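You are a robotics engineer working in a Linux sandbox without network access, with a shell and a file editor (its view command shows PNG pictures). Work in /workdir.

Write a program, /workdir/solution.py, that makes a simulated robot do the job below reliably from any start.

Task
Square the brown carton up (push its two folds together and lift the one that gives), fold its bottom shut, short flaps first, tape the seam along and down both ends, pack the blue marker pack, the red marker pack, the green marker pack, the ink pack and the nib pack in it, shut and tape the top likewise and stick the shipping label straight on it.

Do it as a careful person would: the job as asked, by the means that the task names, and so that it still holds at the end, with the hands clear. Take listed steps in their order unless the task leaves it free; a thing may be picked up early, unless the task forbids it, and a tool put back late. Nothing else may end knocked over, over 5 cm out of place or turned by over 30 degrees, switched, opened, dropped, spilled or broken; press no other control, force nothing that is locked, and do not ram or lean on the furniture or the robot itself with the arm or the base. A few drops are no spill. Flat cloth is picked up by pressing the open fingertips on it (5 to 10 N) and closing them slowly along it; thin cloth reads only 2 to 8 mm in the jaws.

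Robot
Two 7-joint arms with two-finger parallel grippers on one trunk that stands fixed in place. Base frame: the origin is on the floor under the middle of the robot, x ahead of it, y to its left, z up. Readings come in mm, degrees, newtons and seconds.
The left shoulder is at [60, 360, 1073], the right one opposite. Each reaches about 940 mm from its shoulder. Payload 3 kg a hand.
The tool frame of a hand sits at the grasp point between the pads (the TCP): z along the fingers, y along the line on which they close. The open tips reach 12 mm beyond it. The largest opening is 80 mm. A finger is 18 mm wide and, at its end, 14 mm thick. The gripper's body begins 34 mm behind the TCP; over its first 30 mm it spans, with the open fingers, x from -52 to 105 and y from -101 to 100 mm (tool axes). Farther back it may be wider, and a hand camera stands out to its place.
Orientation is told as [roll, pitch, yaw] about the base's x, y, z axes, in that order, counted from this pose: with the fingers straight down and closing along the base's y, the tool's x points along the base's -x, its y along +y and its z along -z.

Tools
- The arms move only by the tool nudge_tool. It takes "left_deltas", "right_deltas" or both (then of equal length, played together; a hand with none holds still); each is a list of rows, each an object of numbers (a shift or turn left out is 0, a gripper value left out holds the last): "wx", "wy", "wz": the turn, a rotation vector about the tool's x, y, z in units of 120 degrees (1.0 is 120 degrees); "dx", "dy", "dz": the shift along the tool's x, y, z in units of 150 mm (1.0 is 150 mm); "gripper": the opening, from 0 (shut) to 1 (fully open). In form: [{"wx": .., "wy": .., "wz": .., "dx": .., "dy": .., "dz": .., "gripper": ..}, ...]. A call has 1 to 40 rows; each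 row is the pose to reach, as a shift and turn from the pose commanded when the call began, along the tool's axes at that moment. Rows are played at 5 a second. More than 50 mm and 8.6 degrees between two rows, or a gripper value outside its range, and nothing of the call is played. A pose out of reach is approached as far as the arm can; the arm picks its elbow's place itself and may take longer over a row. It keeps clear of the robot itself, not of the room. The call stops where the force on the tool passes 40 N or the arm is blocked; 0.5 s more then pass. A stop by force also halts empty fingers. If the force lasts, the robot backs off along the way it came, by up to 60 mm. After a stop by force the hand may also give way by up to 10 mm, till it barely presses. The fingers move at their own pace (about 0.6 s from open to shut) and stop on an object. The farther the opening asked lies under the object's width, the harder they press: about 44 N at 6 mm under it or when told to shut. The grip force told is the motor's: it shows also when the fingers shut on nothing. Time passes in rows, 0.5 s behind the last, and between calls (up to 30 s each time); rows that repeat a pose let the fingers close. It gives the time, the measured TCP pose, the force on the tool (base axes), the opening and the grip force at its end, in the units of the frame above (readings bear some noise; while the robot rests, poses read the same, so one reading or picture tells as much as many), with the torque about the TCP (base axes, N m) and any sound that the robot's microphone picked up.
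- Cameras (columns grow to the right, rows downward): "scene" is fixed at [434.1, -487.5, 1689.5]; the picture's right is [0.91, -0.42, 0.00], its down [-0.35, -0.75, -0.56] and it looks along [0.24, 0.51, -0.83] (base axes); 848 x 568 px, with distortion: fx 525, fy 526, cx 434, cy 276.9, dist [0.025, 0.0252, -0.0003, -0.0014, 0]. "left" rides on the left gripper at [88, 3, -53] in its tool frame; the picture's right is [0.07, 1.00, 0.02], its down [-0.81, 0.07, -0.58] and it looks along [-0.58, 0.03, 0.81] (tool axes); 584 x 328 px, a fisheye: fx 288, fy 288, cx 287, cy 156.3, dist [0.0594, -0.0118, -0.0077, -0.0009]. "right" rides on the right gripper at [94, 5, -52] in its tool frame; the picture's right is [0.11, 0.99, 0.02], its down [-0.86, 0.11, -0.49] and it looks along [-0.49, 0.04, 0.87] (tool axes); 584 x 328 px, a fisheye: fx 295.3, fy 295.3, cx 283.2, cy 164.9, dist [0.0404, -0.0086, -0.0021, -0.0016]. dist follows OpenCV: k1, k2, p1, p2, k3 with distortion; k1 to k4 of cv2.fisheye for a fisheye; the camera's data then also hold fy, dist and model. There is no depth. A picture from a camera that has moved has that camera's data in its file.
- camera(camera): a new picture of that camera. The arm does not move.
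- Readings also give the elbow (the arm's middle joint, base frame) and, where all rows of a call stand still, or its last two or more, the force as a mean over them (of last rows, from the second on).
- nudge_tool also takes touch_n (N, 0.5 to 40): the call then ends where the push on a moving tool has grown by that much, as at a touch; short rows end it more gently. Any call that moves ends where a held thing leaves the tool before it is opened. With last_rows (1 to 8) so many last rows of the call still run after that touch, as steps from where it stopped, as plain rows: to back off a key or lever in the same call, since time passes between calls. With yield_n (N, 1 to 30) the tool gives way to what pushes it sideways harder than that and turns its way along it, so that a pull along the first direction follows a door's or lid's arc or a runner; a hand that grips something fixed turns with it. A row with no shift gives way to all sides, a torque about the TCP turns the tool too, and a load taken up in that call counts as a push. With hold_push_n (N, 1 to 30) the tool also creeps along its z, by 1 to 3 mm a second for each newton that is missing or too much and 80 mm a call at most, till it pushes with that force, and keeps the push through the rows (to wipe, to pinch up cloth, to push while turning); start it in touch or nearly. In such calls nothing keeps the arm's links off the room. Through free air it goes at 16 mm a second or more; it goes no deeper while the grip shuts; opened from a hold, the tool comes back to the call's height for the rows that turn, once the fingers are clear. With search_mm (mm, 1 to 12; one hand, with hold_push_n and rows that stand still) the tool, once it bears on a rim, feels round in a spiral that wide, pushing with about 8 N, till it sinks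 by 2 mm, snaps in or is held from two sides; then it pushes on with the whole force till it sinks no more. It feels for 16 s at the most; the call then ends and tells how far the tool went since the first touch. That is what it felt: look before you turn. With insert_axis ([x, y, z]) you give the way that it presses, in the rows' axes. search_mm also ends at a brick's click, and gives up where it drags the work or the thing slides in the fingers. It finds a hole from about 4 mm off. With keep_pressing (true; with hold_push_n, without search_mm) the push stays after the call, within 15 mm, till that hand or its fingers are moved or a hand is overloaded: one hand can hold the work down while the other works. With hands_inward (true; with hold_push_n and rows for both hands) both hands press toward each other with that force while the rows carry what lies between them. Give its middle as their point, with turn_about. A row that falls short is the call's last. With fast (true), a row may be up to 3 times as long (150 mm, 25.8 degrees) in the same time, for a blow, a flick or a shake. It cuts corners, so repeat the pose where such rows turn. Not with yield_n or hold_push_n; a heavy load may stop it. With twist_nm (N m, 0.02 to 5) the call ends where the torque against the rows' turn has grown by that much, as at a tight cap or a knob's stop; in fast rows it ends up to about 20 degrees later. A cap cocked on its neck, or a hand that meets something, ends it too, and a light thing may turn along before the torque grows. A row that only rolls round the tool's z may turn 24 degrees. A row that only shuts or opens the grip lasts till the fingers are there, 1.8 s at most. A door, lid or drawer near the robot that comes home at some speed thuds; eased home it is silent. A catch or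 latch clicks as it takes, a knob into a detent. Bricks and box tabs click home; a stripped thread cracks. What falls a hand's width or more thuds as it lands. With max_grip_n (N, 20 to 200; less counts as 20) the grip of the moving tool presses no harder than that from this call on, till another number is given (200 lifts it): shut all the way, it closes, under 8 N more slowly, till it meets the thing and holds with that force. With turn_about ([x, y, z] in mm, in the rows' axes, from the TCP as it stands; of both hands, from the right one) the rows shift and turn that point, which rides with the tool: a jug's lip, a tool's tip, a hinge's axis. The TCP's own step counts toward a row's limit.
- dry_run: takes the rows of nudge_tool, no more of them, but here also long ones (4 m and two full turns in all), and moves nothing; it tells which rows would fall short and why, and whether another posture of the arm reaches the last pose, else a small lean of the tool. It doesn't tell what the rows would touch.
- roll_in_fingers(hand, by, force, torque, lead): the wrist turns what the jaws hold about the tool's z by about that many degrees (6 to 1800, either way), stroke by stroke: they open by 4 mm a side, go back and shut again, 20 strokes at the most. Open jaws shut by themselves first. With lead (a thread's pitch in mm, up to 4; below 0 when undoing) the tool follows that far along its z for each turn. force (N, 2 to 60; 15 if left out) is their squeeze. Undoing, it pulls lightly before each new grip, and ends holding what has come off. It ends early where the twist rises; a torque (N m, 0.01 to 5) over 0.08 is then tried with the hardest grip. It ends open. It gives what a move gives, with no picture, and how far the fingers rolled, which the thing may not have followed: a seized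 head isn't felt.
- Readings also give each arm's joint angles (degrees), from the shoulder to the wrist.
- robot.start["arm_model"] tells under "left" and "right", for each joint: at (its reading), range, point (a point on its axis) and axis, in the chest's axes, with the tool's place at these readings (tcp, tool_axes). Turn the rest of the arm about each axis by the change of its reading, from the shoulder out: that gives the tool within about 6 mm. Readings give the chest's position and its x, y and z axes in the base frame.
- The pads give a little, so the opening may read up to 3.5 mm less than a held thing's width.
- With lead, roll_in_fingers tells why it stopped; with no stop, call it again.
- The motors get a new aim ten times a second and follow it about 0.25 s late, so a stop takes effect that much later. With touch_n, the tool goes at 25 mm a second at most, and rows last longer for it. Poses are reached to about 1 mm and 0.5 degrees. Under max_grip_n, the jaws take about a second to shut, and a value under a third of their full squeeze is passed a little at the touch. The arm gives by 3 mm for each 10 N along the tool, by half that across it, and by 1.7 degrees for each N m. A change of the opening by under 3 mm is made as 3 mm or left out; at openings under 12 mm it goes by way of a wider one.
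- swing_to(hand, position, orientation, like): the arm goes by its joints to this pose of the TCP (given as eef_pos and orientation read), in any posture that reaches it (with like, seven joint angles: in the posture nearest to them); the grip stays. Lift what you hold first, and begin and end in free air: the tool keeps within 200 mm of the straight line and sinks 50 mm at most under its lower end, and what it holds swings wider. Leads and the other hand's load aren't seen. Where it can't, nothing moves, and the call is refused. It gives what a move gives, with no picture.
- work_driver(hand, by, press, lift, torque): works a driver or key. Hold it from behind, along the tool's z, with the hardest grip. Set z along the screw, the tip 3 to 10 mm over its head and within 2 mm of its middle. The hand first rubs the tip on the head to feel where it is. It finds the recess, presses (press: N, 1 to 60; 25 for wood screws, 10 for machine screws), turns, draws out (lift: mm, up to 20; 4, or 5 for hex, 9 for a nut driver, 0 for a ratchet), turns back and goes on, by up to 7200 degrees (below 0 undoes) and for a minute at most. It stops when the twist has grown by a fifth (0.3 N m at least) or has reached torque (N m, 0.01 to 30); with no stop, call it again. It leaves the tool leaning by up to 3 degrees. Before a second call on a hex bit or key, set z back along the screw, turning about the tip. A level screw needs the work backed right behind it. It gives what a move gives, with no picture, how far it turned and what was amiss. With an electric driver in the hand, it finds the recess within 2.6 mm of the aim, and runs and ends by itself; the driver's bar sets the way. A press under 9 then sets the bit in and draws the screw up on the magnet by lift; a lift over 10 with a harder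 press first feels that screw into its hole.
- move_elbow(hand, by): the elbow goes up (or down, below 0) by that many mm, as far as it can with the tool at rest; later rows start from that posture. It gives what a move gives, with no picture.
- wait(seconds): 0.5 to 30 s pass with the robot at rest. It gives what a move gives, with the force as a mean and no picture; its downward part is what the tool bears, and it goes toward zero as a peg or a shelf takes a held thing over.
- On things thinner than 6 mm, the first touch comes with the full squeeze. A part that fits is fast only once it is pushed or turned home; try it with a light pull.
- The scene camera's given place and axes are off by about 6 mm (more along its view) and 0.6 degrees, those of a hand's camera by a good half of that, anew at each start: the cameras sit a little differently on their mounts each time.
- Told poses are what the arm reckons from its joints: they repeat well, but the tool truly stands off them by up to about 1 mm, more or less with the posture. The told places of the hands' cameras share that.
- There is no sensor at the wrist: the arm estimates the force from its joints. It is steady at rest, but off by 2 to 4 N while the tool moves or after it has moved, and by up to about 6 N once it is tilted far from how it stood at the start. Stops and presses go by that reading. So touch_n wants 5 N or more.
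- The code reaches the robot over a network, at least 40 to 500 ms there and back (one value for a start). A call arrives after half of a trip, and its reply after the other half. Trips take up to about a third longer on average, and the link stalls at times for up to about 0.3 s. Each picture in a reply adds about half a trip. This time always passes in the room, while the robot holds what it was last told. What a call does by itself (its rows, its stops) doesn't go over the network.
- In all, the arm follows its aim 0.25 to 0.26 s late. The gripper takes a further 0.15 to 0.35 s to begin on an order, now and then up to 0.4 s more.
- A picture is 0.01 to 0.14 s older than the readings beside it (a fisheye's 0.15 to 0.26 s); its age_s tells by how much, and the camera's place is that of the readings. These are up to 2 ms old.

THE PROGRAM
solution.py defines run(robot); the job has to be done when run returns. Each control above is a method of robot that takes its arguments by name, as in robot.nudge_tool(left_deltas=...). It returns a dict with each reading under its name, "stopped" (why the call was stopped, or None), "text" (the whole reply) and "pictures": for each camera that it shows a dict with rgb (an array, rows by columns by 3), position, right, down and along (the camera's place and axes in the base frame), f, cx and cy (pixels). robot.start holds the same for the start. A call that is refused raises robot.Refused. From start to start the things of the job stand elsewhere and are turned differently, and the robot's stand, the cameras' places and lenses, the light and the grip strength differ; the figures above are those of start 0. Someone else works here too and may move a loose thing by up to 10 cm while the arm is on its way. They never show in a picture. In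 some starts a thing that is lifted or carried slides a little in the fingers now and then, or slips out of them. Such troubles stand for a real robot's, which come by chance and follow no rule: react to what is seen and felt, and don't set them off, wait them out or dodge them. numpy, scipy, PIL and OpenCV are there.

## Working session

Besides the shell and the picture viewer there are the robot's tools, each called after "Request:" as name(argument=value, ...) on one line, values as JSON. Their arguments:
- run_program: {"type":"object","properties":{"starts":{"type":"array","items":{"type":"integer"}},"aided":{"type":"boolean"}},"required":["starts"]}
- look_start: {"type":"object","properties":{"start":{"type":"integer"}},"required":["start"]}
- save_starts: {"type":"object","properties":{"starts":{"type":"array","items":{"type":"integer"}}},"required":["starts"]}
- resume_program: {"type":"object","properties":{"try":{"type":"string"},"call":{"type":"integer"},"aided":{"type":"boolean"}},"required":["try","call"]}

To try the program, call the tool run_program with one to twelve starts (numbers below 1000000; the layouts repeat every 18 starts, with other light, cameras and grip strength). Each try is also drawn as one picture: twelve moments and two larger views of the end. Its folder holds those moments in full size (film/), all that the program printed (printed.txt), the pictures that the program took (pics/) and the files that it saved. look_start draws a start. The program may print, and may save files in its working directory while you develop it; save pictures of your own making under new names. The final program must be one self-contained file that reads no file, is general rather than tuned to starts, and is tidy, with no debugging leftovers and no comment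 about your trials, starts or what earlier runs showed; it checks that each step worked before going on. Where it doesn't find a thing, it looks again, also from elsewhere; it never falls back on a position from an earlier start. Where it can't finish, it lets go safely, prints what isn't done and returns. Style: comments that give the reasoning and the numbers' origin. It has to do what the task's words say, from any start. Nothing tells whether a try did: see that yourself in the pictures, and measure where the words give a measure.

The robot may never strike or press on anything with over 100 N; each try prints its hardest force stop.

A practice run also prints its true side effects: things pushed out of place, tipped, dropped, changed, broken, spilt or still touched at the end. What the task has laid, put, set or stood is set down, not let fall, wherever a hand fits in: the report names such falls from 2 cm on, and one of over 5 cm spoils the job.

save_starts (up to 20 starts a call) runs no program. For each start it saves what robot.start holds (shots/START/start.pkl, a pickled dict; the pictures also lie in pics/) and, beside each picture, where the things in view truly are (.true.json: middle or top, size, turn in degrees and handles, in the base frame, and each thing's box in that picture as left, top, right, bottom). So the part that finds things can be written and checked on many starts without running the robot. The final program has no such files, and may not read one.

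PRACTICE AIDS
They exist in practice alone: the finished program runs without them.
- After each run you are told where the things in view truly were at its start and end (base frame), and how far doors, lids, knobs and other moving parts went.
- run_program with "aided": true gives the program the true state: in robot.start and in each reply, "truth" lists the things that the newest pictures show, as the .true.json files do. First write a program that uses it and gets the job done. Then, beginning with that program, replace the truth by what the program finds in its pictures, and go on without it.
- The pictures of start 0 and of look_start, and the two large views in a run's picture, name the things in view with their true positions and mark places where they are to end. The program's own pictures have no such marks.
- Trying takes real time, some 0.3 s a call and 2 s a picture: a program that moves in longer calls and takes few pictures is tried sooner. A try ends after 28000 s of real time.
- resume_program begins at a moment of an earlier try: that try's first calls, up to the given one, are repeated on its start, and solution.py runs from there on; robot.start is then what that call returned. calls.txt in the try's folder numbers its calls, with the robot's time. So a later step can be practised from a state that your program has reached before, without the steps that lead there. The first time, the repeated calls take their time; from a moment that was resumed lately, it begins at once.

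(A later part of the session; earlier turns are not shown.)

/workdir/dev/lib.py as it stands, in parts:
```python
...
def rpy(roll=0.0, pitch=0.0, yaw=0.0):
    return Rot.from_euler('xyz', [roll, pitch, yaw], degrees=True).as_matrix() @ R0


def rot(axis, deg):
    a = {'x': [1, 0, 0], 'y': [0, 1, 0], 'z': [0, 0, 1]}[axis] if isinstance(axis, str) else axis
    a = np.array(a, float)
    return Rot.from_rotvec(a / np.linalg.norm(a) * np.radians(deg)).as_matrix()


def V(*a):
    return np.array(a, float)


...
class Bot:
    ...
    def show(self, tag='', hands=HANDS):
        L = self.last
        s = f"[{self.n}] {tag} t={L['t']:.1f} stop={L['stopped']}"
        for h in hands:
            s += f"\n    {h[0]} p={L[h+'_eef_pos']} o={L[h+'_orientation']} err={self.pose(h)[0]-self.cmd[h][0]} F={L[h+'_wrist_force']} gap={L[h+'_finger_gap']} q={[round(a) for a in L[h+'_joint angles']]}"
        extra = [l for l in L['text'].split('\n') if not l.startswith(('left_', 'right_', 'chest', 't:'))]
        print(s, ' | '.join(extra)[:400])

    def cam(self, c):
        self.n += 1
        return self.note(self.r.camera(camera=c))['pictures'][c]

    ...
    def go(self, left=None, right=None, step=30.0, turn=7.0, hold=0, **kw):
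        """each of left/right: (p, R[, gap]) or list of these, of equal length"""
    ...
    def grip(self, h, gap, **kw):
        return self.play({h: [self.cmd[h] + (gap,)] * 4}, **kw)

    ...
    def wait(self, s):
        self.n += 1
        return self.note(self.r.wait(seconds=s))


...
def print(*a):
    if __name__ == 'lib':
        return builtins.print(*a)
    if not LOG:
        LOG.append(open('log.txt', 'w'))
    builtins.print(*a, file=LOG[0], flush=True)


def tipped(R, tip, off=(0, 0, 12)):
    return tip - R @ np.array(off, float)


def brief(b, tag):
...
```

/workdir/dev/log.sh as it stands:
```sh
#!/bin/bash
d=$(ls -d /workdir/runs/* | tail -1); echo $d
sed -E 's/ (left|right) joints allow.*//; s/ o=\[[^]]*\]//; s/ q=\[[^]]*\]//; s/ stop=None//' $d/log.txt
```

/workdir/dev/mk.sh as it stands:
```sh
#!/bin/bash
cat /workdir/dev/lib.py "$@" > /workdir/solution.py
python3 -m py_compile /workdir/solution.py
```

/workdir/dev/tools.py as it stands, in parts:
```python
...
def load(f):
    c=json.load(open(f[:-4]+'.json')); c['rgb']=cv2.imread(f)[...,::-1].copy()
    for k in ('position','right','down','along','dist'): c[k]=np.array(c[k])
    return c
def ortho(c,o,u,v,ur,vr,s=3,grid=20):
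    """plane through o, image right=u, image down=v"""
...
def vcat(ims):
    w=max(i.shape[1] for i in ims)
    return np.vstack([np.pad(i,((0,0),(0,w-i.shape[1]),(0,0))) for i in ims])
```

```bash
cd /workdir; dev/log.sh | sed 's/ g=0.0//g'
```

```text
/workdir/runs/007_start4
== liftA
3 8 0 0 t=8 lF=[-1,9,1] e=4.2 rF=[-2,-7,2] e=3.3 c=[697,53,742] yaw=-89 tilt=0 lw=2
4 8 15 0 t=10 lF=[0,8,-2] e=4.4 rF=[-2,-7,1] e=3.7 c=[697,53,751] yaw=-89 tilt=2 lw=2
5 8 40 0 t=12 lF=[1,8,0] e=4.5 rF=[-2,-7,1] e=3.7 c=[697,53,768] yaw=-89 tilt=6 lw=2
6 16 40 0 t=14 lF=[0,15,0] e=8.3 rF=[-1,-14,0] e=7.6 c=[698,53,767] yaw=-89 tilt=6 lw=2
7 24 40 0 t=15 lF=[-1,21,1] e=12.6 rF=[-1,-22,1] e=11.3 c=[699,53,767] yaw=-89 tilt=6 lw=2
8 32 40 0 t=17 lF=[-1,27,2] e=15.7 rF=[-1,-27,1] e=14.7 c=[699,53,760] yaw=-89 tilt=10 lw=11
10 released t=22 lF=[-2,0,0] e=0.7 rF=[-1,0,2] e=0.4 c=[697,53,742] yaw=-89 tilt=0 lw=2
== squeeze liftA
13 15 0 0 t=27 lF=[0,14,1] e=7.8 rF=[-1,-12,3] e=6.8 c=[699,54,742] yaw=-89 tilt=0 lw=2
14 30 0 0 t=29 lF=[-1,27,3] e=14.5 rF=[0,-26,4] e=14.9 c=[699,53,742] yaw=-89 tilt=0 lw=2
15 30 5 0 t=30 lF=[-2,27,-1] e=14.3 rF=[0,-27,2] e=15.0 c=[699,53,743] yaw=-89 tilt=1 lw=2
16 30 15 0 t=32 lF=[-1,26,0] e=14.1 rF=[0,-26,2] e=15.0 c=[699,53,749] yaw=-89 tilt=4 lw=5
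17 30 30 0 t=34 lF=[0,26,0] e=14.3 rF=[0,-27,2] e=14.7 c=[699,53,756] yaw=-89 tilt=8 lw=9
19 released t=39 lF=[0,0,-1] e=0.6 rF=[0,0,1] e=0.5 c=[697,53,742] yaw=-89 tilt=0 lw=2
== squeeze liftC
22 15 0 0 t=44 lF=[-1,13,1] e=7.7 rF=[-2,-14,3] e=6.7 c=[698,54,742] yaw=-89 tilt=0 lw=2
23 30 0 0 t=46 lF=[-1,28,2] e=15.3 rF=[-3,-27,4] e=13.9 c=[699,54,742] yaw=-89 tilt=0 lw=2
24 30 0 5 t=48 lF=[-1,27,2] e=15.2 rF=[0,-25,2] e=13.8 c=[699,54,742] yaw=-89 tilt=0 lw=4
25 30 0 15 t=49 lF=[-1,27,2] e=15.1 rF=[1,-26,2] e=13.4 c=[699,54,742] yaw=-89 tilt=0 lw=8
27 released t=54 lF=[-1,0,0] e=0.7 rF=[0,0,-1] e=0.4 c=[697,54,742] yaw=-89 tilt=0 lw=2
== both
30 8 0 0 t=59 lF=[-1,8,2] e=4.1 rF=[-2,-8,4] e=3.4 c=[698,55,742] yaw=-89 tilt=0 lw=2
31 8 20 20 t=62 lF=[-1,6,-1] e=3.7 rF=[-2,-6,1] e=4.0 c=[698,54,762] yaw=-89 tilt=0 lw=2
32 16 20 20 t=63 lF=[-1,12,-1] e=8.1 rF=[-2,-13,1] e=7.6 c=[698,55,761] yaw=-89 tilt=0 lw=2
33 24 20 20 t=64 lF=[-3,18,1] e=10.9 rF=[-1,-18,1] e=10.3 c=[698,54,751] yaw=-89 tilt=5 lw=14
35 released t=69 lF=[0,0,-1] e=0.6 rF=[0,0,1] e=0.5 c=[697,55,742] yaw=-89 tilt=0 lw=2
== lean liftA
38 8 0 0 t=74 lF=[-1,8,3] e=3.7 rF=[-1,-7,2] e=3.2 c=[697,56,742] yaw=-89 tilt=0 lw=2
39 8 15 0 t=76 lF=[-1,8,-1] e=3.7 rF=[-2,-7,1] e=3.5 c=[697,56,752] yaw=-89 tilt=2 lw=2
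40 8 40 0 t=79 lF=[-1,9,0] e=3.7 rF=[-1,-9,0] e=4.2 c=[697,55,769] yaw=-89 tilt=6 lw=2
41 16 40 0 t=80 lF=[-1,14,1] e=7.8 rF=[-1,-14,-1] e=8.0 c=[698,56,769] yaw=-89 tilt=6 lw=2
42 24 40 0 t=82 lF=[-1,20,2] e=10.4 rF=[0,-21,-1] e=11.3 c=[698,56,762] yaw=-89 tilt=10 lw=12
44 released t=87 lF=[0,0,0] e=0.9 rF=[0,0,1] e=0.4 c=[697,55,742] yaw=-89 tilt=0 lw=2
== lean liftC
47 8 0 0 t=93 lF=[-2,8,4] e=3.9 rF=[1,-7,3] e=3.5 c=[697,56,742] yaw=-89 tilt=0 lw=2
48 8 0 15 t=95 lF=[-2,8,4] e=4.0 rF=[0,-7,2] e=3.7 c=[697,55,746] yaw=-89 tilt=2 lw=2
49 16 0 15 t=96 lF=[-2,16,3] e=7.1 rF=[-1,-13,2] e=7.7 c=[698,55,746] yaw=-89 tilt=2 lw=2
50 24 0 15 t=98 lF=[-3,20,4] e=10.9 rF=[-1,-18,2] e=11.6 c=[699,55,742] yaw=-89 tilt=0 lw=6
51 32 0 15 t=99 lF=[-4,26,5] e=15.0 rF=[-1,-25,1] e=15.5 c=[699,55,742] yaw=-89 tilt=0 lw=6
53 released t=104 lF=[-2,2,0] e=0.5 rF=[-1,0,1] e=0.7 c=[698,55,742] yaw=-88 tilt=0 lw=2
```

```bash
cd /workdir
cat > dev/exp3.py <<'E'
def run(robot):
    b = Bot(robot)
    c = b.truth['brown carton']
    z0 = 740
    Rz = rot('z', c['yaw']+90)
    O = V(c['centre'][0], c['centre'][1], z0)
    W = lambda x, y, z: O + Rz @ V(x, y, z)
    RL = Rz @ rpy(0, 0, -90)
    RR = Rz @ rpy(0, 0, -90)
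    PL = lambda y, z: tipped(RL, W(0, y, z), (-9, 0, 12))
    PR = lambda y, z: tipped(RR, W(0, y, z), (9, 0, 12))
    b.go(left=(PL(150, 100), RL, 0), right=(PR(-268, 100), RR, 0))
    b.go(left=(PL(150, 2), RL), right=(PR(-268, 2), RR), step=15)
    b.go(right=[(PR(-230, 2), RR),(PR(-234, 2), RR),(PR(-234, 100), RR)], step=8)
    brief(b,'shifted')
    c = b.truth['brown carton']
    O = V(c['centre'][0], c['centre'][1], z0)
    RR = Rz @ rpy(9, 0, 0)
    PR = lambda y, z: tipped(RR, W(0, y, z), (0, -40, 12))
    b.go(right=(PR(-264, 100), RR, 80))
    b.go(right=(PR(-264, 3.5), RR), step=15)
    b.go(left=(PL(95, 2), RL), right=(PR(-245, 3.5), RR), step=4, hold=3)
    brief(b,'squeezed')
    def arc(a, sq, dz=0, sh=0):
        r=np.radians(a)
        return (PL(110-sq/2+sh, 2), RL), (PR(-110-150*np.cos(r)-3.5*np.sin(r)+sq/2+sh, -1.7+150*np.sin(r)+dz), RR)
    for a, sq in ((4,30),(8,26),(14,14),(22,9),(32,7),(42,6)):
        l, r = arc(a, sq)
        b.go(left=l, right=r, step=6, hold=3); brief(b, f'{a}')
    RL = Rz @ rot('x',-28) @ rpy(0, 0, -90)
    for a, sq, sh in ((52,6,-50),(62,6,-60),(72,6,-60),(80,3,-60)):
        l, r = arc(a, sq, 0, sh)
        b.go(left=l, right=r, step=6, hold=3); brief(b, f'{a}')
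    b.cam('right')
    b.go(left=(PL(70,2),RL),right=arc(88,0,-7,-60)[1], step=6, hold=3); brief(b,'press')
    b.go(left=(PL(250,200),RL)); brief(b,'left away')
    prev=88
    for top in (100,120,140,155):
        b.go(right=[arc(a,0,-7,-60)[1] for a in np.linspace(prev,top,8)], step=10, hold=3); brief(b,f'over {top}')
        for a in range(top-10,70,-15):
            b.go(right=arc(a,0,-2,-60)[1], step=10, hold=3); brief(b,f'   back {a}')
            prev=a
    b.cam('right')
E
dev/mk.sh dev/exp3.py
```

```text
(no output)
```

Request:
run_program(starts=[4], aided=true)

```text
start 4: the program ran to its end; ended at 92 s after 38 calls; force stops 1, the hardest at 52 N; side effects: none; picture: runs/008_start4/film.png
truly, at the start (base frame, mm): brown carton middle [697.0, 52.0, 742.0], turned -89.0 degrees; marker pack middle [607.0, 320.0, 751.0], turned -87.0 degrees; brown carton inside top [652.0, 51.0, 818.0], turned -89.0 degrees; marker pack middle [704.0, 295.0, 751.0], turned -83.0 degrees; marker pack middle [810.0, 298.0, 751.0], turned -82.0 degrees; ink pack middle [891.0, 334.0, 760.0], turned -71.0 degrees; nib pack middle [883.0, 190.0, 760.0], turned -96.0 degrees; shipping label middle [764.0, -461.0, 815.0], turned -95.0 degrees; red tape gun middle [710.0, -317.0, 769.0], turned 1.0 degrees; brown carton back bottom flap middle [611.0, -100.0, 751.0], turned to 0.0 degrees (shut 90.0, open 0.0); brown carton back wall middle [700.0, -98.0, 751.0], turned to 178.0 degrees (shut 90.0, open 0.0); brown carton back top flap middle [789.0, -96.0, 751.0], turned to 0.0 degrees (shut 90.0, open 0.0); brown carton left bottom flap middle [611.0, 85.0, 748.0], turned to 0.0 degrees (shut 90.0, open 0.0); brown carton front bottom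 flap middle [608.0, 50.0, 742.0], turned to 0.0 degrees (shut 90.0, open 0.0); brown carton left wall middle [696.0, 87.0, 748.0], turned to 2.0 degrees (shut 90.0, open 0.0); label feeder middle [789.0, -463.0, 777.0], turned -95.0 degrees
truly, at the end (base frame, mm): brown carton middle [698.0, 38.0, 742.0], turned -90.0 degrees; marker pack middle [607.0, 320.0, 751.0], turned -87.0 degrees; brown carton inside top [653.0, 38.0, 818.0], turned -90.0 degrees; marker pack middle [703.0, 286.0, 751.0], turned -85.0 degrees; marker pack middle [810.0, 298.0, 751.0], turned -82.0 degrees; ink pack middle [891.0, 334.0, 760.0], turned -71.0 degrees; nib pack middle [883.0, 190.0, 760.0], turned -96.0 degrees; shipping label middle [764.0, -461.0, 815.0], turned -95.0 degrees; brown carton back wall middle [698.0, -112.0, 751.0], turned to 178.0 degrees (shut 90.0, open 0.0); brown carton back top flap middle [787.0, -112.0, 751.0], turned to 0.2 degrees (shut 90.0, open 0.0); brown carton back bottom flap middle [609.0, -112.0, 751.0], turned to 0.2 degrees (shut 90.0, open 0.0); brown carton front top flap middle [787.0, 38.0, 742.0], turned to 0.2 degrees (shut 90.0, open 0.0); brown carton left wall middle [698.0, 73.0, 748.0], turned to 2.0 degrees (shut 90.0, open 0.0); brown carton front bottom flap middle [609.0, 38.0, 742.0], turned to 0.0 degrees (shut 90.0, open 0.0); brown carton left top flap middle [783.0, 73.0, 748.0], turned to -0.1 degrees (shut 90.0, open 0.0); brown carton left bottom flap middle [613.0, 73.0, 748.0], turned to 0.0 degrees (shut 90.0, open 0.0)
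truly, parts that move: brown carton back bottom flap turns from 90 (shut) to 0 (open) degrees: 0 at the start, 0 to 0.2 on the way, 0.2 at the end; brown carton back wall turns from 90 (shut) to 0 (open) degrees: 178 at the start, 178 to 178 on the way, 178 at the end; brown carton back top flap turns from 90 (shut) to 0 (open) degrees: 0 at the start, 0 to 0.2 on the way, 0.2 at the end; brown carton left bottom flap turns from 90 (shut) to 0 (open) degrees: 0 at the start, 0 to 0 on the way, 0 at the end; brown carton front bottom flap turns from 90 (shut) to 0 (open) degrees: 0 at the start, 0 to 0 on the way, 0 at the end; brown carton left wall turns from 90 (shut) to 0 (open) degrees: 2 at the start, 2 to 2.1 on the way, 2 at the end; brown carton left top flap turns from 90 (shut) to 0 (open) degrees: 0 at the start, -0.1 to 0 on the way, -0.1 at the end; brown carton front top flap turns from 90 (shut) to 0 (open) degrees: 0 at the start, 0 to 0.2 on the way, 0.2 at the end
```

```bash
cd /workdir; dev/log.sh | sed -E 's/ g=[0-9.]+//g'
```

```text
/workdir/runs/008_start4
3 shifted t=10 lF=[1,-1,0] e=0.3 rF=[-1,2,1] e=0.9 c=[698,61,742] yaw=-89 tilt=0 lw=2
6 squeezed t=19 lF=[-3,13,15] e=8.5 rF=[-1,-10,1] e=6.3 c=[700,69,742] yaw=-90 tilt=0 lw=2
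7 4 t=20 lF=[-1,12,15] e=8.6 rF=[0,-10,-2] e=6.1 c=[700,69,743] yaw=-90 tilt=1 lw=2
8 8 t=22 lF=[-2,8,15] e=8.1 rF=[0,-8,-1] e=4.8 c=[700,70,746] yaw=-90 tilt=2 lw=2
9 14 t=24 lF=[-1,0,16] e=8.7 rF=[0,0,0] e=0.6 c=[700,70,751] yaw=-90 tilt=5 lw=2
10 22 t=26 lF=[1,-5,14] e=7.7 rF=[1,0,-2] e=0.7 c=[699,71,742] yaw=-90 tilt=0 lw=2
11 32 t=28 lF=[-1,-5,14] e=7.6 rF=[-2,-1,0] e=0.7 c=[699,72,742] yaw=-90 tilt=0 lw=2
12 42 t=30 lF=[0,-4,13] e=7.2 rF=[-1,-1,1] e=0.9 c=[699,74,742] yaw=-90 tilt=0 lw=2
13 52 t=33 lF=[-3,11,28] e=15.2 rF=[-1,2,0] e=1.0 c=[702,30,742] yaw=-90 tilt=0 lw=2
14 62 t=35 lF=[-2,10,28] e=15.1 rF=[-1,-2,-2] e=1.5 c=[702,19,742] yaw=-90 tilt=0 lw=2
15 72 t=38 lF=[-2,10,28] e=15.1 rF=[0,-2,2] e=1.4 c=[702,19,742] yaw=-90 tilt=0 lw=2
16 80 t=40 lF=[0,7,28] e=14.7 rF=[0,-2,2] e=0.8 c=[702,19,742] yaw=-90 tilt=0 lw=2
18 press t=42 lF=[0,-6,25] e=13.1 rF=[-2,0,2] e=1.0 c=[700,33,742] yaw=-90 tilt=0 lw=2
19 left away t=45 lF=[-2,1,1] e=0.8 rF=[-1,0,0] e=0.7 c=[698,38,742] yaw=-90 tilt=0 lw=2
20 over 100 t=48 lF=[-2,1,1] e=0.8 rF=[0,-1,3] e=0.9 c=[698,38,742] yaw=-90 tilt=0 lw=2
21    back 90 t=50 lF=[-1,2,1] e=0.9 rF=[0,1,0] e=0.7 c=[698,38,742] yaw=-90 tilt=0 lw=2
22    back 75 t=52 lF=[-1,1,1] e=0.9 rF=[1,1,0] e=1.0 c=[698,38,742] yaw=-90 tilt=0 lw=2
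23 over 120 t=56 lF=[-1,1,0] e=0.9 rF=[0,0,2] e=0.8 c=[698,38,742] yaw=-90 tilt=0 lw=2
24    back 110 t=58 lF=[-2,1,1] e=1.0 rF=[1,0,1] e=0.7 c=[698,38,742] yaw=-90 tilt=0 lw=2
25    back 95 t=60 lF=[-2,1,1] e=1.1 rF=[2,1,2] e=0.9 c=[698,38,742] yaw=-90 tilt=0 lw=2
26    back 80 t=62 lF=[-2,1,1] e=0.9 rF=[-3,1,0] e=0.7 c=[698,38,742] yaw=-90 tilt=0 lw=2
27 over 140 t=68 lF=[-2,1,1] e=0.9 rF=[-2,-1,2] e=0.5 c=[698,38,742] yaw=-90 tilt=0 lw=2
28    back 130 t=70 lF=[-2,1,1] e=0.9 rF=[-1,1,1] e=0.6 c=[698,38,742] yaw=-90 tilt=0 lw=2
29    back 115 t=72 lF=[-2,1,1] e=0.9 rF=[-2,0,1] e=0.7 c=[698,38,742] yaw=-90 tilt=0 lw=2
30    back 100 t=74 lF=[-1,1,1] e=0.9 rF=[-1,1,1] e=0.5 c=[698,38,742] yaw=-90 tilt=0 lw=2
31    back 85 t=76 lF=[-2,1,3] e=0.9 rF=[-1,1,2] e=0.9 c=[698,38,742] yaw=-90 tilt=0 lw=2
32 over 155 t=81 lF=[-2,1,2] e=1.0 rF=[-2,0,1] e=0.7 c=[698,38,742] yaw=-90 tilt=0 lw=2
33    back 145 t=83 lF=[-1,1,2] e=1.0 rF=[-1,0,0] e=1.1 c=[698,38,742] yaw=-90 tilt=0 lw=2
34    back 130 t=85 lF=[-2,1,2] e=1.0 rF=[0,1,0] e=0.9 c=[698,38,742] yaw=-90 tilt=0 lw=2
35    back 115 t=88 lF=[-1,0,2] e=1.0 rF=[0,2,0] e=0.9 c=[698,38,742] yaw=-90 tilt=0 lw=2
36    back 100 t=90 lF=[-2,1,1] e=1.0 rF=[-2,2,0] e=0.6 c=[698,38,742] yaw=-90 tilt=0 lw=2
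37    back 85 t=92 lF=[-2,1,1] e=1.0 rF=[-1,0,0] e=1.2 c=[698,38,742] yaw=-90 tilt=0 lw=2
```

```bash
cd /workdir; sed -i 's/PL(150, /PL(136, /g; s/PR(-230, 2)/PR(-236, 2)/; s/PR(-234, /PR(-240, /g' dev/exp3.py; sed -i "s/    RL = Rz @ rot('x',-28)/    if b.truth['brown carton left wall']['now']<20: return\n    RL = Rz @ rot('x',-28)/" dev/exp3.py; dev/mk.sh dev/exp3.py
```

```text
(no output)
```

Request:
run_program(starts=[4], aided=true)

```text
start 4: the program ran to its end; ended at 29 s after 12 calls; force stops 0; side effects: order carton right is still touched; order carton left is still touched; picture: runs/009_start4/film.png
truly, at the start (base frame, mm): brown carton middle [697.0, 52.0, 742.0], turned -89.0 degrees; marker pack middle [607.0, 320.0, 751.0], turned -87.0 degrees; brown carton inside top [652.0, 51.0, 818.0], turned -89.0 degrees; marker pack middle [704.0, 295.0, 751.0], turned -83.0 degrees; marker pack middle [810.0, 298.0, 751.0], turned -82.0 degrees; ink pack middle [891.0, 334.0, 760.0], turned -71.0 degrees; nib pack middle [883.0, 190.0, 760.0], turned -96.0 degrees; shipping label middle [764.0, -461.0, 815.0], turned -95.0 degrees; red tape gun middle [710.0, -317.0, 769.0], turned 1.0 degrees; brown carton back bottom flap middle [611.0, -100.0, 751.0], turned to 0.0 degrees (shut 90.0, open 0.0); brown carton back wall middle [700.0, -98.0, 751.0], turned to 178.0 degrees (shut 90.0, open 0.0); brown carton back top flap middle [789.0, -96.0, 751.0], turned to 0.0 degrees (shut 90.0, open 0.0); brown carton left bottom flap middle [611.0, 85.0, 748.0], turned to 0.0 degrees (shut 90.0, open 0.0); brown carton front bottom flap middle [608.0, 50.0, 742.0], turned to 0.0 degrees (shut 90.0, open 0.0); brown carton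 left wall middle [696.0, 87.0, 748.0], turned to 2.0 degrees (shut 90.0, open 0.0); label feeder middle [789.0, -463.0, 777.0], turned -95.0 degrees
truly, at the end (base frame, mm): brown carton middle [698.0, 89.0, 771.0], turned -89.0 degrees; marker pack middle [607.0, 320.0, 751.0], turned -87.0 degrees; brown carton inside top [653.0, 109.0, 845.0], turned -89.0 degrees; marker pack middle [704.0, 295.0, 751.0], turned -83.0 degrees; marker pack middle [810.0, 298.0, 751.0], turned -82.0 degrees; ink pack middle [891.0, 334.0, 760.0], turned -71.0 degrees; nib pack middle [883.0, 190.0, 760.0], turned -96.0 degrees; shipping label middle [764.0, -461.0, 815.0], turned -95.0 degrees; brown carton back wall middle [701.0, -52.0, 821.0], turned to 178.0 degrees (shut 90.0, open 0.0); brown carton left wall middle [697.0, 125.0, 768.0], turned to 2.0 degrees (shut 90.0, open 0.0); brown carton left bottom flap middle [612.0, 123.0, 768.0], turned to 0.0 degrees (shut 90.0, open 0.0); brown carton left top flap middle [782.0, 127.0, 768.0], turned to 0.0 degrees (shut 90.0, open 0.0); brown carton back bottom flap middle [613.0, -55.0, 821.0], turned to 0.0 degrees (shut 90.0, open 0.0); brown carton back top flap middle [790.0, -50.0, 821.0], turned to 0.0 degrees (shut 90.0, open 0.0); brown carton front bottom flap middle [609.0, 87.0, 771.0], turned to 0.0 degrees (shut 90.0, open 0.0); brown carton front top flap middle [787.0, 92.0, 771.0], turned to 0.0 degrees (shut 90.0, open 0.0)
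truly, parts that move: brown carton back bottom flap turns from 90 (shut) to 0 (open) degrees: 0 at the start, 0 to 0 on the way, 0 at the end; brown carton back wall turns from 90 (shut) to 0 (open) degrees: 178 at the start, 178 to 178 on the way, 178 at the end; brown carton back top flap turns from 90 (shut) to 0 (open) degrees: 0 at the start, 0 to 0 on the way, 0 at the end; brown carton left bottom flap turns from 90 (shut) to 0 (open) degrees: 0 at the start, 0 to 0 on the way, 0 at the end; brown carton front bottom flap turns from 90 (shut) to 0 (open) degrees: 0 at the start, 0 to 0 on the way, 0 at the end; brown carton left wall turns from 90 (shut) to 0 (open) degrees: 2 at the start, 2 to 2 on the way, 2 at the end; brown carton left top flap turns from 90 (shut) to 0 (open) degrees: 0 at the start, 0 to 0 on the way, 0 at the end; brown carton front top flap turns from 90 (shut) to 0 (open) degrees: 0 at the start, 0 to 0 on the way, 0 at the end
```

```bash
cd /workdir; dev/log.sh | sed -E 's/ g=[0-9.]+//g; s/ e=[0-9.]+//g; s/ t=[0-9]+//'
```

```text
/workdir/runs/009_start4
3 shifted lF=[0,-1,0] rF=[0,1,1] c=[696,76,742] yaw=-89 tilt=0 lw=2
6 squeezed lF=[0,24,2] rF=[-3,-28,3] c=[698,76,742] yaw=-89 tilt=0 lw=2
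7 4 lF=[-2,26,3] rF=[-1,-26,0] c=[698,76,743] yaw=-89 tilt=1 lw=2
8 8 lF=[0,23,2] rF=[-1,-22,1] c=[698,76,746] yaw=-89 tilt=2 lw=2
9 14 lF=[-1,13,2] rF=[0,-14,1] c=[697,77,751] yaw=-89 tilt=5 lw=2
10 22 lF=[0,13,1] rF=[1,-12,1] c=[697,79,757] yaw=-89 tilt=8 lw=2
11 32 lF=[-1,16,3] rF=[-1,-18,2] c=[697,83,764] yaw=-89 tilt=12 lw=2
12 42 lF=[-1,22,1] rF=[0,-27,6] c=[698,89,771] yaw=-89 tilt=16 lw=2
```

```bash
cd /workdir; cat > dev/exp3.py <<'E'
def run(robot):
    b = Bot(robot)
    c = b.truth['brown carton']
    z0 = 740
    Rz = rot('z', c['yaw']+90)
    O = V(c['centre'][0], c['centre'][1], z0)
    W = lambda x, y, z: O + Rz @ V(x, y, z)
    RL = Rz @ rot('x',-7) @ rpy(0, 0, -90)
    PL = lambda y, z: tipped(RL, W(0, y, z), (-9, 0, 12))
    RR = Rz @ rpy(5, 0, 0)
    PR = lambda y, z: tipped(RR, W(0, y, z), (0, -40, 12))
    b.go(left=(PL(112,3.5),RL), right=(PR(-264, 100), RR, 80))
    b.go(right=(PR(-264, 7.5), RR), step=15)
    b.go(left=(PL(98, 3.5), RL), right=(PR(-248, 7.5), RR), step=4, hold=3)
    brief(b,'squeezed')
    zl=3.5
    def arc(a, sq, dz=0, sh=0):
        r=np.radians(a)
        return (PL(110-sq/2+sh, zl), RL), (PR(-110-150*np.cos(r)-3.5*np.sin(r)+sq/2+sh, 2.3+150*np.sin(r)+dz), RR)
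    for a, sq in ((4,24),(8,22),(14,14),(22,9),(32,7),(42,6)):
        l, r = arc(a, sq, -min(5,a/4))
        b.go(left=l, right=r, step=6, hold=3); brief(b, f'{a}')
    if b.truth['brown carton left wall']['now']<20: return
    RL = Rz @ rot('x',-28) @ rpy(0, 0, -90)
    zl=10
    for a, sq, sh in ((52,6,-50),(62,6,-60),(72,6,-60),(80,3,-60)):
        l, r = arc(a, sq, -5, sh)
        b.go(left=l, right=r, step=6, hold=3); brief(b, f'{a}')
    b.cam('right')
    b.go(left=(PL(70,zl),RL),right=arc(88,0,-8,-60)[1], step=6, hold=3); brief(b,'press')
    b.go(left=(PL(250,200),RL)); brief(b,'left away')
    prev=88
    for top in (100,120,140,155):
        b.go(right=[arc(a,0,-8,-60)[1] for a in np.linspace(prev,top,8)], step=10, hold=3); brief(b,f'over {top}')
        for a in range(top-10,70,-15):
            b.go(right=arc(a,0,-2,-60)[1], step=10, hold=3); brief(b,f'   back {a}')
            prev=a
    b.cam('right')
E
dev/mk.sh dev/exp3.py
```

```text
(no output)
```

Request:
resume_program(try="009_start4", call=3, aided=true)

```text
start 4: the program ran to its end; ended at 89 s after 35 calls; force stops 0; side effects: none; picture: runs/010_start4/film.png
truly, at the start (base frame, mm): brown carton middle [697.0, 52.0, 742.0], turned -89.0 degrees; marker pack middle [607.0, 320.0, 751.0], turned -87.0 degrees; brown carton inside top [652.0, 51.0, 818.0], turned -89.0 degrees; marker pack middle [704.0, 295.0, 751.0], turned -83.0 degrees; marker pack middle [810.0, 298.0, 751.0], turned -82.0 degrees; ink pack middle [891.0, 334.0, 760.0], turned -71.0 degrees; nib pack middle [883.0, 190.0, 760.0], turned -96.0 degrees; shipping label middle [764.0, -461.0, 815.0], turned -95.0 degrees; red tape gun middle [710.0, -317.0, 769.0], turned 1.0 degrees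; brown carton back bottom flap middle [611.0, -100.0, 751.0], turned to 0.0 degrees (shut 90.0, open 0.0); brown carton back wall middle [700.0, -98.0, 751.0], turned to 178.0 degrees (shut 90.0, open 0.0); brown carton back top flap middle [789.0, -96.0, 751.0], turned to 0.0 degrees (shut 90.0, open 0.0); brown carton left bottom flap middle [611.0, 85.0, 748.0], turned to 0.0 degrees (shut 90.0, open 0.0); brown carton front bottom flap middle [608.0, 50.0, 742.0], turned to 0.0 degrees (shut 90.0, open 0.0); brown carton left wall middle [696.0, 87.0, 748.0], turned to 2.0 degrees (shut 90.0, open 0.0); label feeder middle [789.0, -463.0, 777.0], turned -95.0 degrees
truly, at the end (base frame, mm): brown carton middle [694.0, 111.0, 742.0], turned -89.0 degrees; marker pack middle [607.0, 320.0, 751.0], turned -87.0 degrees; brown carton inside top [649.0, 110.0, 818.0], turned -89.0 degrees; marker pack middle [704.0, 299.0, 751.0], turned -84.0 degrees; marker pack middle [810.0, 300.0, 751.0], turned -82.0 degrees; ink pack middle [891.0, 334.0, 760.0], turned -71.0 degrees; nib pack middle [883.0, 190.0, 760.0], turned -96.0 degrees; shipping label middle [764.0, -461.0, 815.0], turned -95.0 degrees; brown carton back wall middle [697.0, -29.0, 798.0], turned to 159.5 degrees (shut 90.0, open 0.0); brown carton back top flap middle [786.0, -27.0, 798.0], turned to 0.0 degrees (shut 90.0, open 0.0); brown carton back bottom flap middle [608.0, -32.0, 798.0], turned to 0.0 degrees (shut 90.0, open 0.0); brown carton left wall middle [693.0, 151.0, 772.0], turned to 20.5 degrees (shut 90.0, open 0.0); brown carton front top flap middle [782.0, 113.0, 742.0], turned to 0.0 degrees (shut 90.0, open 0.0); brown carton front bottom flap middle [605.0, 109.0, 742.0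], turned to 0.0 degrees (shut 90.0, open 0.0); brown carton left top flap middle [777.0, 154.0, 772.0], turned to 0.0 degrees (shut 90.0, open 0.0); brown carton left bottom flap middle [608.0, 149.0, 772.0], turned to 0.0 degrees (shut 90.0, open 0.0)
truly, parts that move: brown carton back bottom flap turns from 90 (shut) to 0 (open) degrees: 0 at the start, 0 to 0 on the way, 0 at the end; brown carton back wall turns from 90 (shut) to 0 (open) degrees: 178 at the start, 83 to 178 on the way, 159.5 at the end; brown carton back top flap turns from 90 (shut) to 0 (open) degrees: 0 at the start, 0 to 0 on the way, 0 at the end; brown carton left bottom flap turns from 90 (shut) to 0 (open) degrees: 0 at the start, 0 to 0 on the way, 0 at the end; brown carton front bottom flap turns from 90 (shut) to 0 (open) degrees: 0 at the start, 0 to 0 on the way, 0 at the end; brown carton left wall turns from 90 (shut) to 0 (open) degrees: 2 at the start, 2 to 84.2 on the way, 20.5 at the end; brown carton left top flap turns from 90 (shut) to 0 (open) degrees: 0 at the start, 0 to 0 on the way, 0 at the end; brown carton front top flap turns from 90 (shut) to 0 (open) degrees: 0 at the start, 0 to 0 on the way, 0 at the end
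```

```bash
cd /workdir; dev/log.sh | sed -E 's/ g=[0-9.]+//g; s/ e=[0-9.]+//g; s/ t=[0-9]+//'
```

```text
/workdir/runs/010_start4
3 squeezed lF=[-1,21,-1] rF=[-3,-22,3] c=[697,76,742] yaw=-89 tilt=0 lw=2
4 4 lF=[-1,21,0] rF=[-1,-20,0] c=[697,76,742] yaw=-89 tilt=0 lw=3
5 8 lF=[-1,20,0] rF=[-1,-20,0] c=[697,76,742] yaw=-89 tilt=0 lw=7
6 14 lF=[-1,13,1] rF=[-1,-12,2] c=[697,76,742] yaw=-89 tilt=0 lw=13
7 22 lF=[0,8,-1] rF=[1,-7,2] c=[696,76,742] yaw=-89 tilt=0 lw=20
8 32 lF=[0,8,0] rF=[0,-8,1] c=[696,76,742] yaw=-89 tilt=0 lw=30
9 42 lF=[0,8,-1] rF=[-1,-7,2] c=[696,76,742] yaw=-89 tilt=0 lw=40
10 52 lF=[-2,9,7] rF=[-1,-4,7] c=[698,28,747] yaw=-89 tilt=3 lw=52
11 62 lF=[-2,14,8] rF=[-1,-5,4] c=[699,19,747] yaw=-89 tilt=3 lw=62
12 72 lF=[-2,13,7] rF=[-1,-7,6] c=[699,19,748] yaw=-89 tilt=3 lw=73
13 80 lF=[-2,10,8] rF=[1,-8,12] c=[699,18,748] yaw=-89 tilt=3 lw=81
15 press lF=[-2,0,10] rF=[0,-5,14] c=[698,21,742] yaw=-89 tilt=0 lw=84 rw=84
16 left away lF=[0,2,0] rF=[0,-4,14] c=[698,21,742] yaw=-89 tilt=0 bw=96 rw=84
17 over 100 lF=[-1,0,1] rF=[0,-2,16] c=[698,21,742] yaw=-89 tilt=0 bw=83 rw=97
18    back 90 lF=[-1,0,1] rF=[1,0,5] c=[698,22,742] yaw=-89 tilt=0 bw=94 rw=86
19    back 75 lF=[-1,0,1] rF=[-1,1,2] c=[695,53,742] yaw=-89 tilt=0 lw=41 rw=41
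20 over 120 lF=[-1,0,1] rF=[0,-1,2] c=[695,53,742] yaw=-89 tilt=0 lw=41 rw=41
21    back 110 lF=[-2,1,2] rF=[0,1,0] c=[695,53,742] yaw=-89 tilt=0 lw=41 rw=41
22    back 95 lF=[-1,1,2] rF=[0,1,1] c=[695,53,742] yaw=-89 tilt=0 lw=41 rw=41
23    back 80 lF=[-1,1,2] rF=[-2,2,2] c=[695,53,742] yaw=-89 tilt=0 lw=41 rw=41
24 over 140 lF=[-2,1,2] rF=[0,-2,2] c=[694,79,742] yaw=-88 tilt=0 lw=33
25    back 130 lF=[-1,1,2] rF=[0,0,2] c=[694,79,742] yaw=-88 tilt=0 lw=33 rw=33
26    back 115 lF=[-1,1,2] rF=[-1,0,2] c=[694,79,742] yaw=-88 tilt=0 lw=33 rw=33
27    back 100 lF=[-1,1,2] rF=[1,0,0] c=[694,79,742] yaw=-88 tilt=0 lw=33 rw=33
28    back 85 lF=[-1,1,2] rF=[-1,0,1] c=[694,79,742] yaw=-88 tilt=0 lw=33 rw=33
29 over 155 lF=[-2,2,1] rF=[1,-1,1] c=[694,111,742] yaw=-88 tilt=0 lw=19
30    back 145 lF=[-1,1,1] rF=[-1,1,0] c=[694,111,742] yaw=-89 tilt=0 lw=20
31    back 130 lF=[-1,1,1] rF=[0,1,0] c=[694,111,742] yaw=-89 tilt=0 lw=20 rw=20
32    back 115 lF=[-1,1,1] rF=[-1,1,1] c=[694,111,742] yaw=-89 tilt=0 lw=20 rw=20
33    back 100 lF=[-2,0,2] rF=[0,2,1] c=[694,111,742] yaw=-89 tilt=0 lw=20 rw=20
34    back 85 lF=[-1,1,1] rF=[-1,1,1] c=[694,111,742] yaw=-89 tilt=0 lw=20 rw=20
```

```bash
cd /workdir; sed -n '1,4p;18,22p' runs/010_start4/calls.txt; cat > dev/exp3.py <<'E'
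def run(robot):
    b = Bot(robot)
    z0 = 740
    Rz = rot('z', 1)
    O = V(698, 21, z0)
    W = lambda x, y, z: O + Rz @ V(x, y, z)
    RR = Rz @ rpy(5, 0, 0)
    PR = lambda y, z: tipped(RR, W(0, y, z), (0, -40, 12))
    def arc(a, dz=0, dy=0):
        r=np.radians(a)
        return (PR(-110-150*np.cos(r)-3.5*np.sin(r)+dy, 2.3+150*np.sin(r)+dz), RR)
    brief(b,'start')
    prev=98
    for top in (120,135,150):
        b.go(right=[arc(a,-8) for a in np.linspace(prev,top,6)], step=10, hold=3); brief(b,f'over {top}')
        prev=top
    for a in (140,130,120,110,100,90,80):
        b.go(right=arc(a,-3), step=5, hold=3); brief(b,f'   back {a}')
    b.go(right=arc(80,-3,-40), step=4, hold=3); brief(b,f'   off')
    b.go(right=arc(80,100,-40), hold=3); brief(b,f'   up')
    for i in range(3):
        b.wait(20); brief(b,'wait')
    b.cam('right')
E
dev/mk.sh dev/exp3.py
```

```text
1 3.3 s nudge_tool
2 5.3 s nudge_tool
3 9.6 s nudge_tool
4 12.8 s nudge_tool
18 39.8 s nudge_tool
19 42.2 s nudge_tool
20 45.1 s nudge_tool
21 47.0 s nudge_tool
22 49.0 s nudge_tool
```

Request:
resume_program(try="010_start4", call=20, aided=true)

```text
start 4: the program ran to its end; ended at 136 s after 16 calls; force stops 1, the hardest at 45 N; side effects: none; picture: runs/011_start4/film.png
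truly, at the start (base frame, mm): brown carton middle [697.0, 52.0, 742.0], turned -89.0 degrees; marker pack middle [607.0, 320.0, 751.0], turned -87.0 degrees; brown carton inside top [652.0, 51.0, 818.0], turned -89.0 degrees; marker pack middle [704.0, 295.0, 751.0], turned -83.0 degrees; marker pack middle [810.0, 298.0, 751.0], turned -82.0 degrees; ink pack middle [891.0, 334.0, 760.0], turned -71.0 degrees; nib pack middle [883.0, 190.0, 760.0], turned -96.0 degrees; shipping label middle [764.0, -461.0, 815.0], turned -95.0 degrees; red tape gun middle [710.0, -317.0, 769.0], turned 1.0 degrees; brown carton back bottom flap middle [611.0, -100.0, 751.0], turned to 0.0 degrees (shut 90.0, open 0.0); brown carton back wall middle [700.0, -98.0, 751.0], turned to 178.0 degrees (shut 90.0, open 0.0); brown carton back top flap middle [789.0, -96.0, 751.0], turned to 0.0 degrees (shut 90.0, open 0.0); brown carton left bottom flap middle [611.0, 85.0, 748.0], turned to 0.0 degrees (shut 90.0, open 0.0); brown carton front bottom flap middle [608.0, 50.0, 742.0], turned to 0.0 degrees (shut 90.0, open 0.0); brown carton left wall middle [696.0, 87.0, 748.0], turned to 2.0 degrees (shut 90.0, open 0.0); label feeder middle [789.0, -463.0, 777.0], turned -95.0 degrees
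truly, at the end (base frame, mm): brown carton middle [699.0, 14.0, 742.0], turned -89.0 degrees; marker pack middle [607.0, 320.0, 751.0], turned -87.0 degrees; brown carton inside top [655.0, 13.0, 818.0], turned -89.0 degrees; marker pack middle [704.0, 298.0, 751.0], turned -84.0 degrees; marker pack middle [810.0, 298.0, 751.0], turned -82.0 degrees; ink pack middle [891.0, 334.0, 760.0], turned -71.0 degrees; nib pack middle [883.0, 190.0, 760.0], turned -96.0 degrees; shipping label middle [764.0, -461.0, 815.0], turned -95.0 degrees; brown carton back wall middle [700.0, -30.0, 889.0], turned to 107.2 degrees (shut 90.0, open 0.0); brown carton back bottom flap middle [612.0, -32.0, 889.0], turned to 0.0 degrees (shut 90.0, open 0.0); brown carton back top flap middle [789.0, -28.0, 889.0], turned to 0.0 degrees (shut 90.0, open 0.0); brown carton right wall middle [703.0, -119.0, 815.0], turned to 72.8 degrees (shut 90.0, open 0.0); brown carton right bottom flap middle [618.0, -121.0, 815.0], turned to -0.0 degrees (shut 90.0, open 0.0); brown carton right top flap middle [788.0, -117.0, 815.0], turned to -0.0 degrees (shut 90.0, open 0.0); brown carton left wall middle [697.0, 104.0, 816.0], turned to 72.8 degrees (shut 90.0, open 0.0); brown carton left top flap middle [782.0, 106.0, 816.0], turned to 0.0 degrees (shut 90.0, open 0.0)
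truly, parts that move: brown carton back bottom flap turns from 90 (shut) to 0 (open) degrees: 0 at the start, 0 to 0 on the way, 0 at the end; brown carton back wall turns from 90 (shut) to 0 (open) degrees: 178 at the start, 45 to 178 on the way, 107.2 at the end; brown carton back top flap turns from 90 (shut) to 0 (open) degrees: 0 at the start, 0 to 0 on the way, 0 at the end; brown carton left bottom flap turns from 90 (shut) to 0 (open) degrees: 0 at the start, 0 to 0 on the way, 0 at the end; brown carton front bottom flap turns from 90 (shut) to 0 (open) degrees: 0 at the start, 0 to 0 on the way, 0 at the end; brown carton left wall turns from 90 (shut) to 0 (open) degrees: 2 at the start, 2 to 135 on the way, 72.8 at the end; brown carton left top flap turns from 90 (shut) to 0 (open) degrees: 0 at the start, 0 to 0 on the way, 0 at the end; brown carton front top flap turns from 90 (shut) to 0 (open) degrees: 0 at the start, 0 to 0 on the way, 0 at the end
```

```bash
cd /workdir; dev/log.sh | sed -E 's/ g=[0-9.]+//g; s/ e=[0-9.]+//g; s/ lF=[^ ]+//'; ls -d runs/*|tail -1|xargs -I{} ls {}/pics
```

```text
/workdir/runs/011_start4
0 start t=45 rF=[0,-2,16] c=[698,21,742] yaw=-89 tilt=0 lw=97
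1 over 120 t=49 rF=[0,-2,2] c=[697,-10,742] yaw=-89 tilt=0 lw=133
2 over 135 t=51 rF=[-4,-10,29] c=[699,14,742] yaw=-89 tilt=0 lw=135
3 over 150 t=52 STOP stopped in row 4 (right hand): the force on the tool passed its limit at 45 N (the readings are from after the stop); the commanded pose is now the measured one rF=[-2,1,6] c=[700,21,742] yaw=-89 tilt=0 lw=135
4    back 140 t=54 rF=[-3,-10,27] c=[702,23,742] yaw=-89 tilt=0 lw=135
5    back 130 t=57 rF=[1,1,2] c=[699,13,742] yaw=-89 tilt=0 lw=134
6    back 120 t=59 rF=[-2,1,2] c=[699,14,742] yaw=-89 tilt=0 lw=124
7    back 110 t=62 rF=[-2,2,1] c=[699,15,742] yaw=-89 tilt=0 lw=113
8    back 100 t=64 rF=[-2,2,3] c=[699,15,742] yaw=-89 tilt=0 lw=103
9    back 90 t=66 rF=[0,1,7] c=[699,15,742] yaw=-89 tilt=0 lw=93
10    back 80 t=69 rF=[-2,-1,10] c=[699,15,742] yaw=-89 tilt=0 lw=83
11    off t=72 rF=[-1,2,0] c=[699,14,742] yaw=-89 tilt=0 lw=73
12    up t=74 rF=[-1,0,0] c=[699,14,742] yaw=-89 tilt=0 lw=73
13 wait t=95 rF=[-1,0,0] c=[699,14,742] yaw=-89 tilt=0 lw=73
14 wait t=116 rF=[-1,1,0] c=[699,14,742] yaw=-89 tilt=0 lw=73
15 wait t=136 rF=[-1,1,0] c=[699,14,742] yaw=-89 tilt=0 lw=73
051_right.json
051_right.png
```

```bash
cd /workdir
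cat > tmp/t.py <<'E'
import sys; sys.path.insert(0,'/workdir/dev')
from tools import *
d='runs/002_start15/pics/'
ims=[]
for f in ('002','005','012'):
    c=load(d+f+'_right.png')
    ims.append(ortho(c,(667,-356,735+53),(1,0,0),(0,-1,0),(-170,170),(-80,80),3))
cv2.imwrite('tmp/a.png',vcat(ims))
E
python3 tmp/t.py
cat > dev/exp3.py <<'E'
def run(robot):
    b = Bot(robot)
    p,R=b.cmd['right']
    for k in range(1,5):
        b.go(right=(p+V(0,-32,20)*k,R),step=5,hold=3); brief(b,'rel')
    b.go(right=(p+V(0,-140,150),R),step=10,hold=3); brief(b,'rel')
    b.wait(20); brief(b,'wait')
    b.go(left=(V(450,450,1050),rpy()),right=(V(640,-336,900),rpy(0,0,1)))
    b.go(right=(V(640,-336,769),rpy(0,0,1),60),step=15)
    b.grip('right',0); b.show('grip',['right']); print(b.last['right_grip_force'])
    b.go(right=(V(640,-336,900),rpy(0,0,1)),step=15,hold=3); b.show('lift',['right']); print(b.last['right_torque'])
    print(b.truth['red tape gun'])
    b.cam('right')
    b.cam('scene')
    print(b.truth['red tape gun'])
E
dev/mk.sh dev/exp3.py
```

```text
(no output)
```

Request:
resume_program(try="011_start4", call=21, aided=true)

```text
start 4: the program ran to its end; ended at 95 s after 12 calls; force stops 0; side effects: order gun is still touched; picture: runs/012_start4/film.png
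truly, at the start (base frame, mm): brown carton middle [697.0, 52.0, 742.0], turned -89.0 degrees; marker pack middle [607.0, 320.0, 751.0], turned -87.0 degrees; brown carton inside top [652.0, 51.0, 818.0], turned -89.0 degrees; marker pack middle [704.0, 295.0, 751.0], turned -83.0 degrees; marker pack middle [810.0, 298.0, 751.0], turned -82.0 degrees; ink pack middle [891.0, 334.0, 760.0], turned -71.0 degrees; nib pack middle [883.0, 190.0, 760.0], turned -96.0 degrees; shipping label middle [764.0, -461.0, 815.0], turned -95.0 degrees; red tape gun middle [710.0, -317.0, 769.0], turned 1.0 degrees; brown carton back bottom flap middle [611.0, -100.0, 751.0], turned to 0.0 degrees (shut 90.0, open 0.0); brown carton back wall middle [700.0, -98.0, 751.0], turned to 178.0 degrees (shut 90.0, open 0.0); brown carton back top flap middle [789.0, -96.0, 751.0], turned to 0.0 degrees (shut 90.0, open 0.0); brown carton left bottom flap middle [611.0, 85.0, 748.0], turned to 0.0 degrees (shut 90.0, open 0.0); brown carton front bottom flap middle [608.0, 50.0, 742.0], turned to 0.0 degrees (shut 90.0, open 0.0); brown carton left wall middle [696.0, 87.0, 748.0], turned to 2.0 degrees (shut 90.0, open 0.0); label feeder middle [789.0, -463.0, 777.0], turned -95.0 degrees
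truly, at the end (base frame, mm): brown carton middle [697.0, -5.0, 742.0], turned -89.0 degrees; marker pack middle [607.0, 320.0, 751.0], turned -87.0 degrees; marker pack middle [704.0, 298.0, 751.0], turned -84.0 degrees; marker pack middle [810.0, 298.0, 751.0], turned -82.0 degrees; ink pack middle [891.0, 334.0, 760.0], turned -71.0 degrees; nib pack middle [883.0, 190.0, 760.0], turned -96.0 degrees; shipping label middle [764.0, -461.0, 815.0], turned -95.0 degrees; red tape gun middle [697.0, -317.0, 856.0], turned 1.0 degrees; brown carton right bottom flap middle [614.0, -135.0, 816.0], turned to -0.0 degrees (shut 90.0, open 0.0); brown carton right wall middle [699.0, -133.0, 816.0], turned to 77.1 degrees (shut 90.0, open 0.0); label feeder middle [789.0, -463.0, 777.0], turned -95.0 degrees; brown carton right top flap middle [784.0, -132.0, 816.0], turned to -0.0 degrees (shut 90.0, open 0.0); brown carton back bottom flap middle [609.0, -40.0, 892.0], turned to 0.0 degrees (shut 90.0, open 0.0); brown carton back wall middle [697.0, -38.0, 892.0], turned to 102.9 degrees (shut 90.0, open 0.0); brown carton back top flap middle [786.0, -36.0, 892.0], turned to 0.0 degrees (shut 90.0, open 0.0); brown carton front bottom flap middle [608.0, -6.0, 742.0], turned to 0.0 degrees (shut 90.0, open 0.0)
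truly, parts that move: brown carton back bottom flap turns from 90 (shut) to 0 (open) degrees: 0 at the start, 0 to 0 on the way, 0 at the end; brown carton back wall turns from 90 (shut) to 0 (open) degrees: 178 at the start, 46.7 to 178 on the way, 102.9 at the end; brown carton back top flap turns from 90 (shut) to 0 (open) degrees: 0 at the start, 0 to 0 on the way, 0 at the end; brown carton left bottom flap turns from 90 (shut) to 0 (open) degrees: 0 at the start, 0 to 0 on the way, 0 at the end; brown carton front bottom flap turns from 90 (shut) to 0 (open) degrees: 0 at the start, 0 to 0 on the way, 0 at the end; brown carton left wall turns from 90 (shut) to 0 (open) degrees: 2 at the start, 2 to 133.3 on the way, 77.1 at the end; brown carton right wall turns from 90 (shut) to 0 (open) degrees: 97 at the start, 77.1 to 133.3 on the way, 77.1 at the end; brown carton right bottom flap turns from 90 (shut) to 0 (open) degrees: -0 at the start, -0 to -0 on the way, -0 at the end
```

```bash
cd /workdir; dev/log.sh | sed -E 's/ g=[0-9.]+//g; s/ e=[0-9.]+//g; s/ lF=[^ ]+//'
```

```text
/workdir/runs/012_start4
1 rel t=51 rF=[-1,1,0] c=[697,-9,742] yaw=-89 tilt=0 lw=119 rw=119
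2 rel t=54 rF=[0,0,2] c=[697,-5,742] yaw=-89 tilt=0 lw=101 rw=101
3 rel t=57 rF=[0,1,0] c=[697,-5,742] yaw=-89 tilt=0 lw=77 rw=77
4 rel t=60 rF=[1,1,1] c=[697,-5,742] yaw=-89 tilt=0 lw=77 rw=77
5 rel t=63 rF=[-1,0,0] c=[697,-5,742] yaw=-89 tilt=0 lw=77 rw=77
6 wait t=84 rF=[0,0,0] c=[697,-5,742] yaw=-89 tilt=0 lw=77 rw=77
[9] grip t=91.4
    r p=[638.6, -335.7, 767.9] err=[-1.4  0.3 -1.1] F=[0.5, -0.4, 0.7] gap=22.1
34.1
[10] lift t=94.4
    r p=[638.7, -335.3, 899.1] err=[-1.3  0.7 -0.9] F=[-0.5, 0.2, -2.7] gap=22.1
[-0.1, 0.25, 0.02]
{'name': 'red tape gun', 'centre': [697.0, -317.0, 856.0], 'size': [307.0, 125.0, 58.0], 'yaw': 1.0, 'tilt': 37, 'foot_top_z': [741.0, 971.0], 'handles': [[622.0, -336.0, 912.0]]}
{'name': 'red tape gun', 'centre': [697.0, -317.0, 856.0], 'size': [307.0, 125.0, 58.0], 'yaw': 1.0, 'tilt': 37, 'foot_top_z': [741.0, 971.0], 'handles': [[622.0, -335.0, 912.0]]}
```

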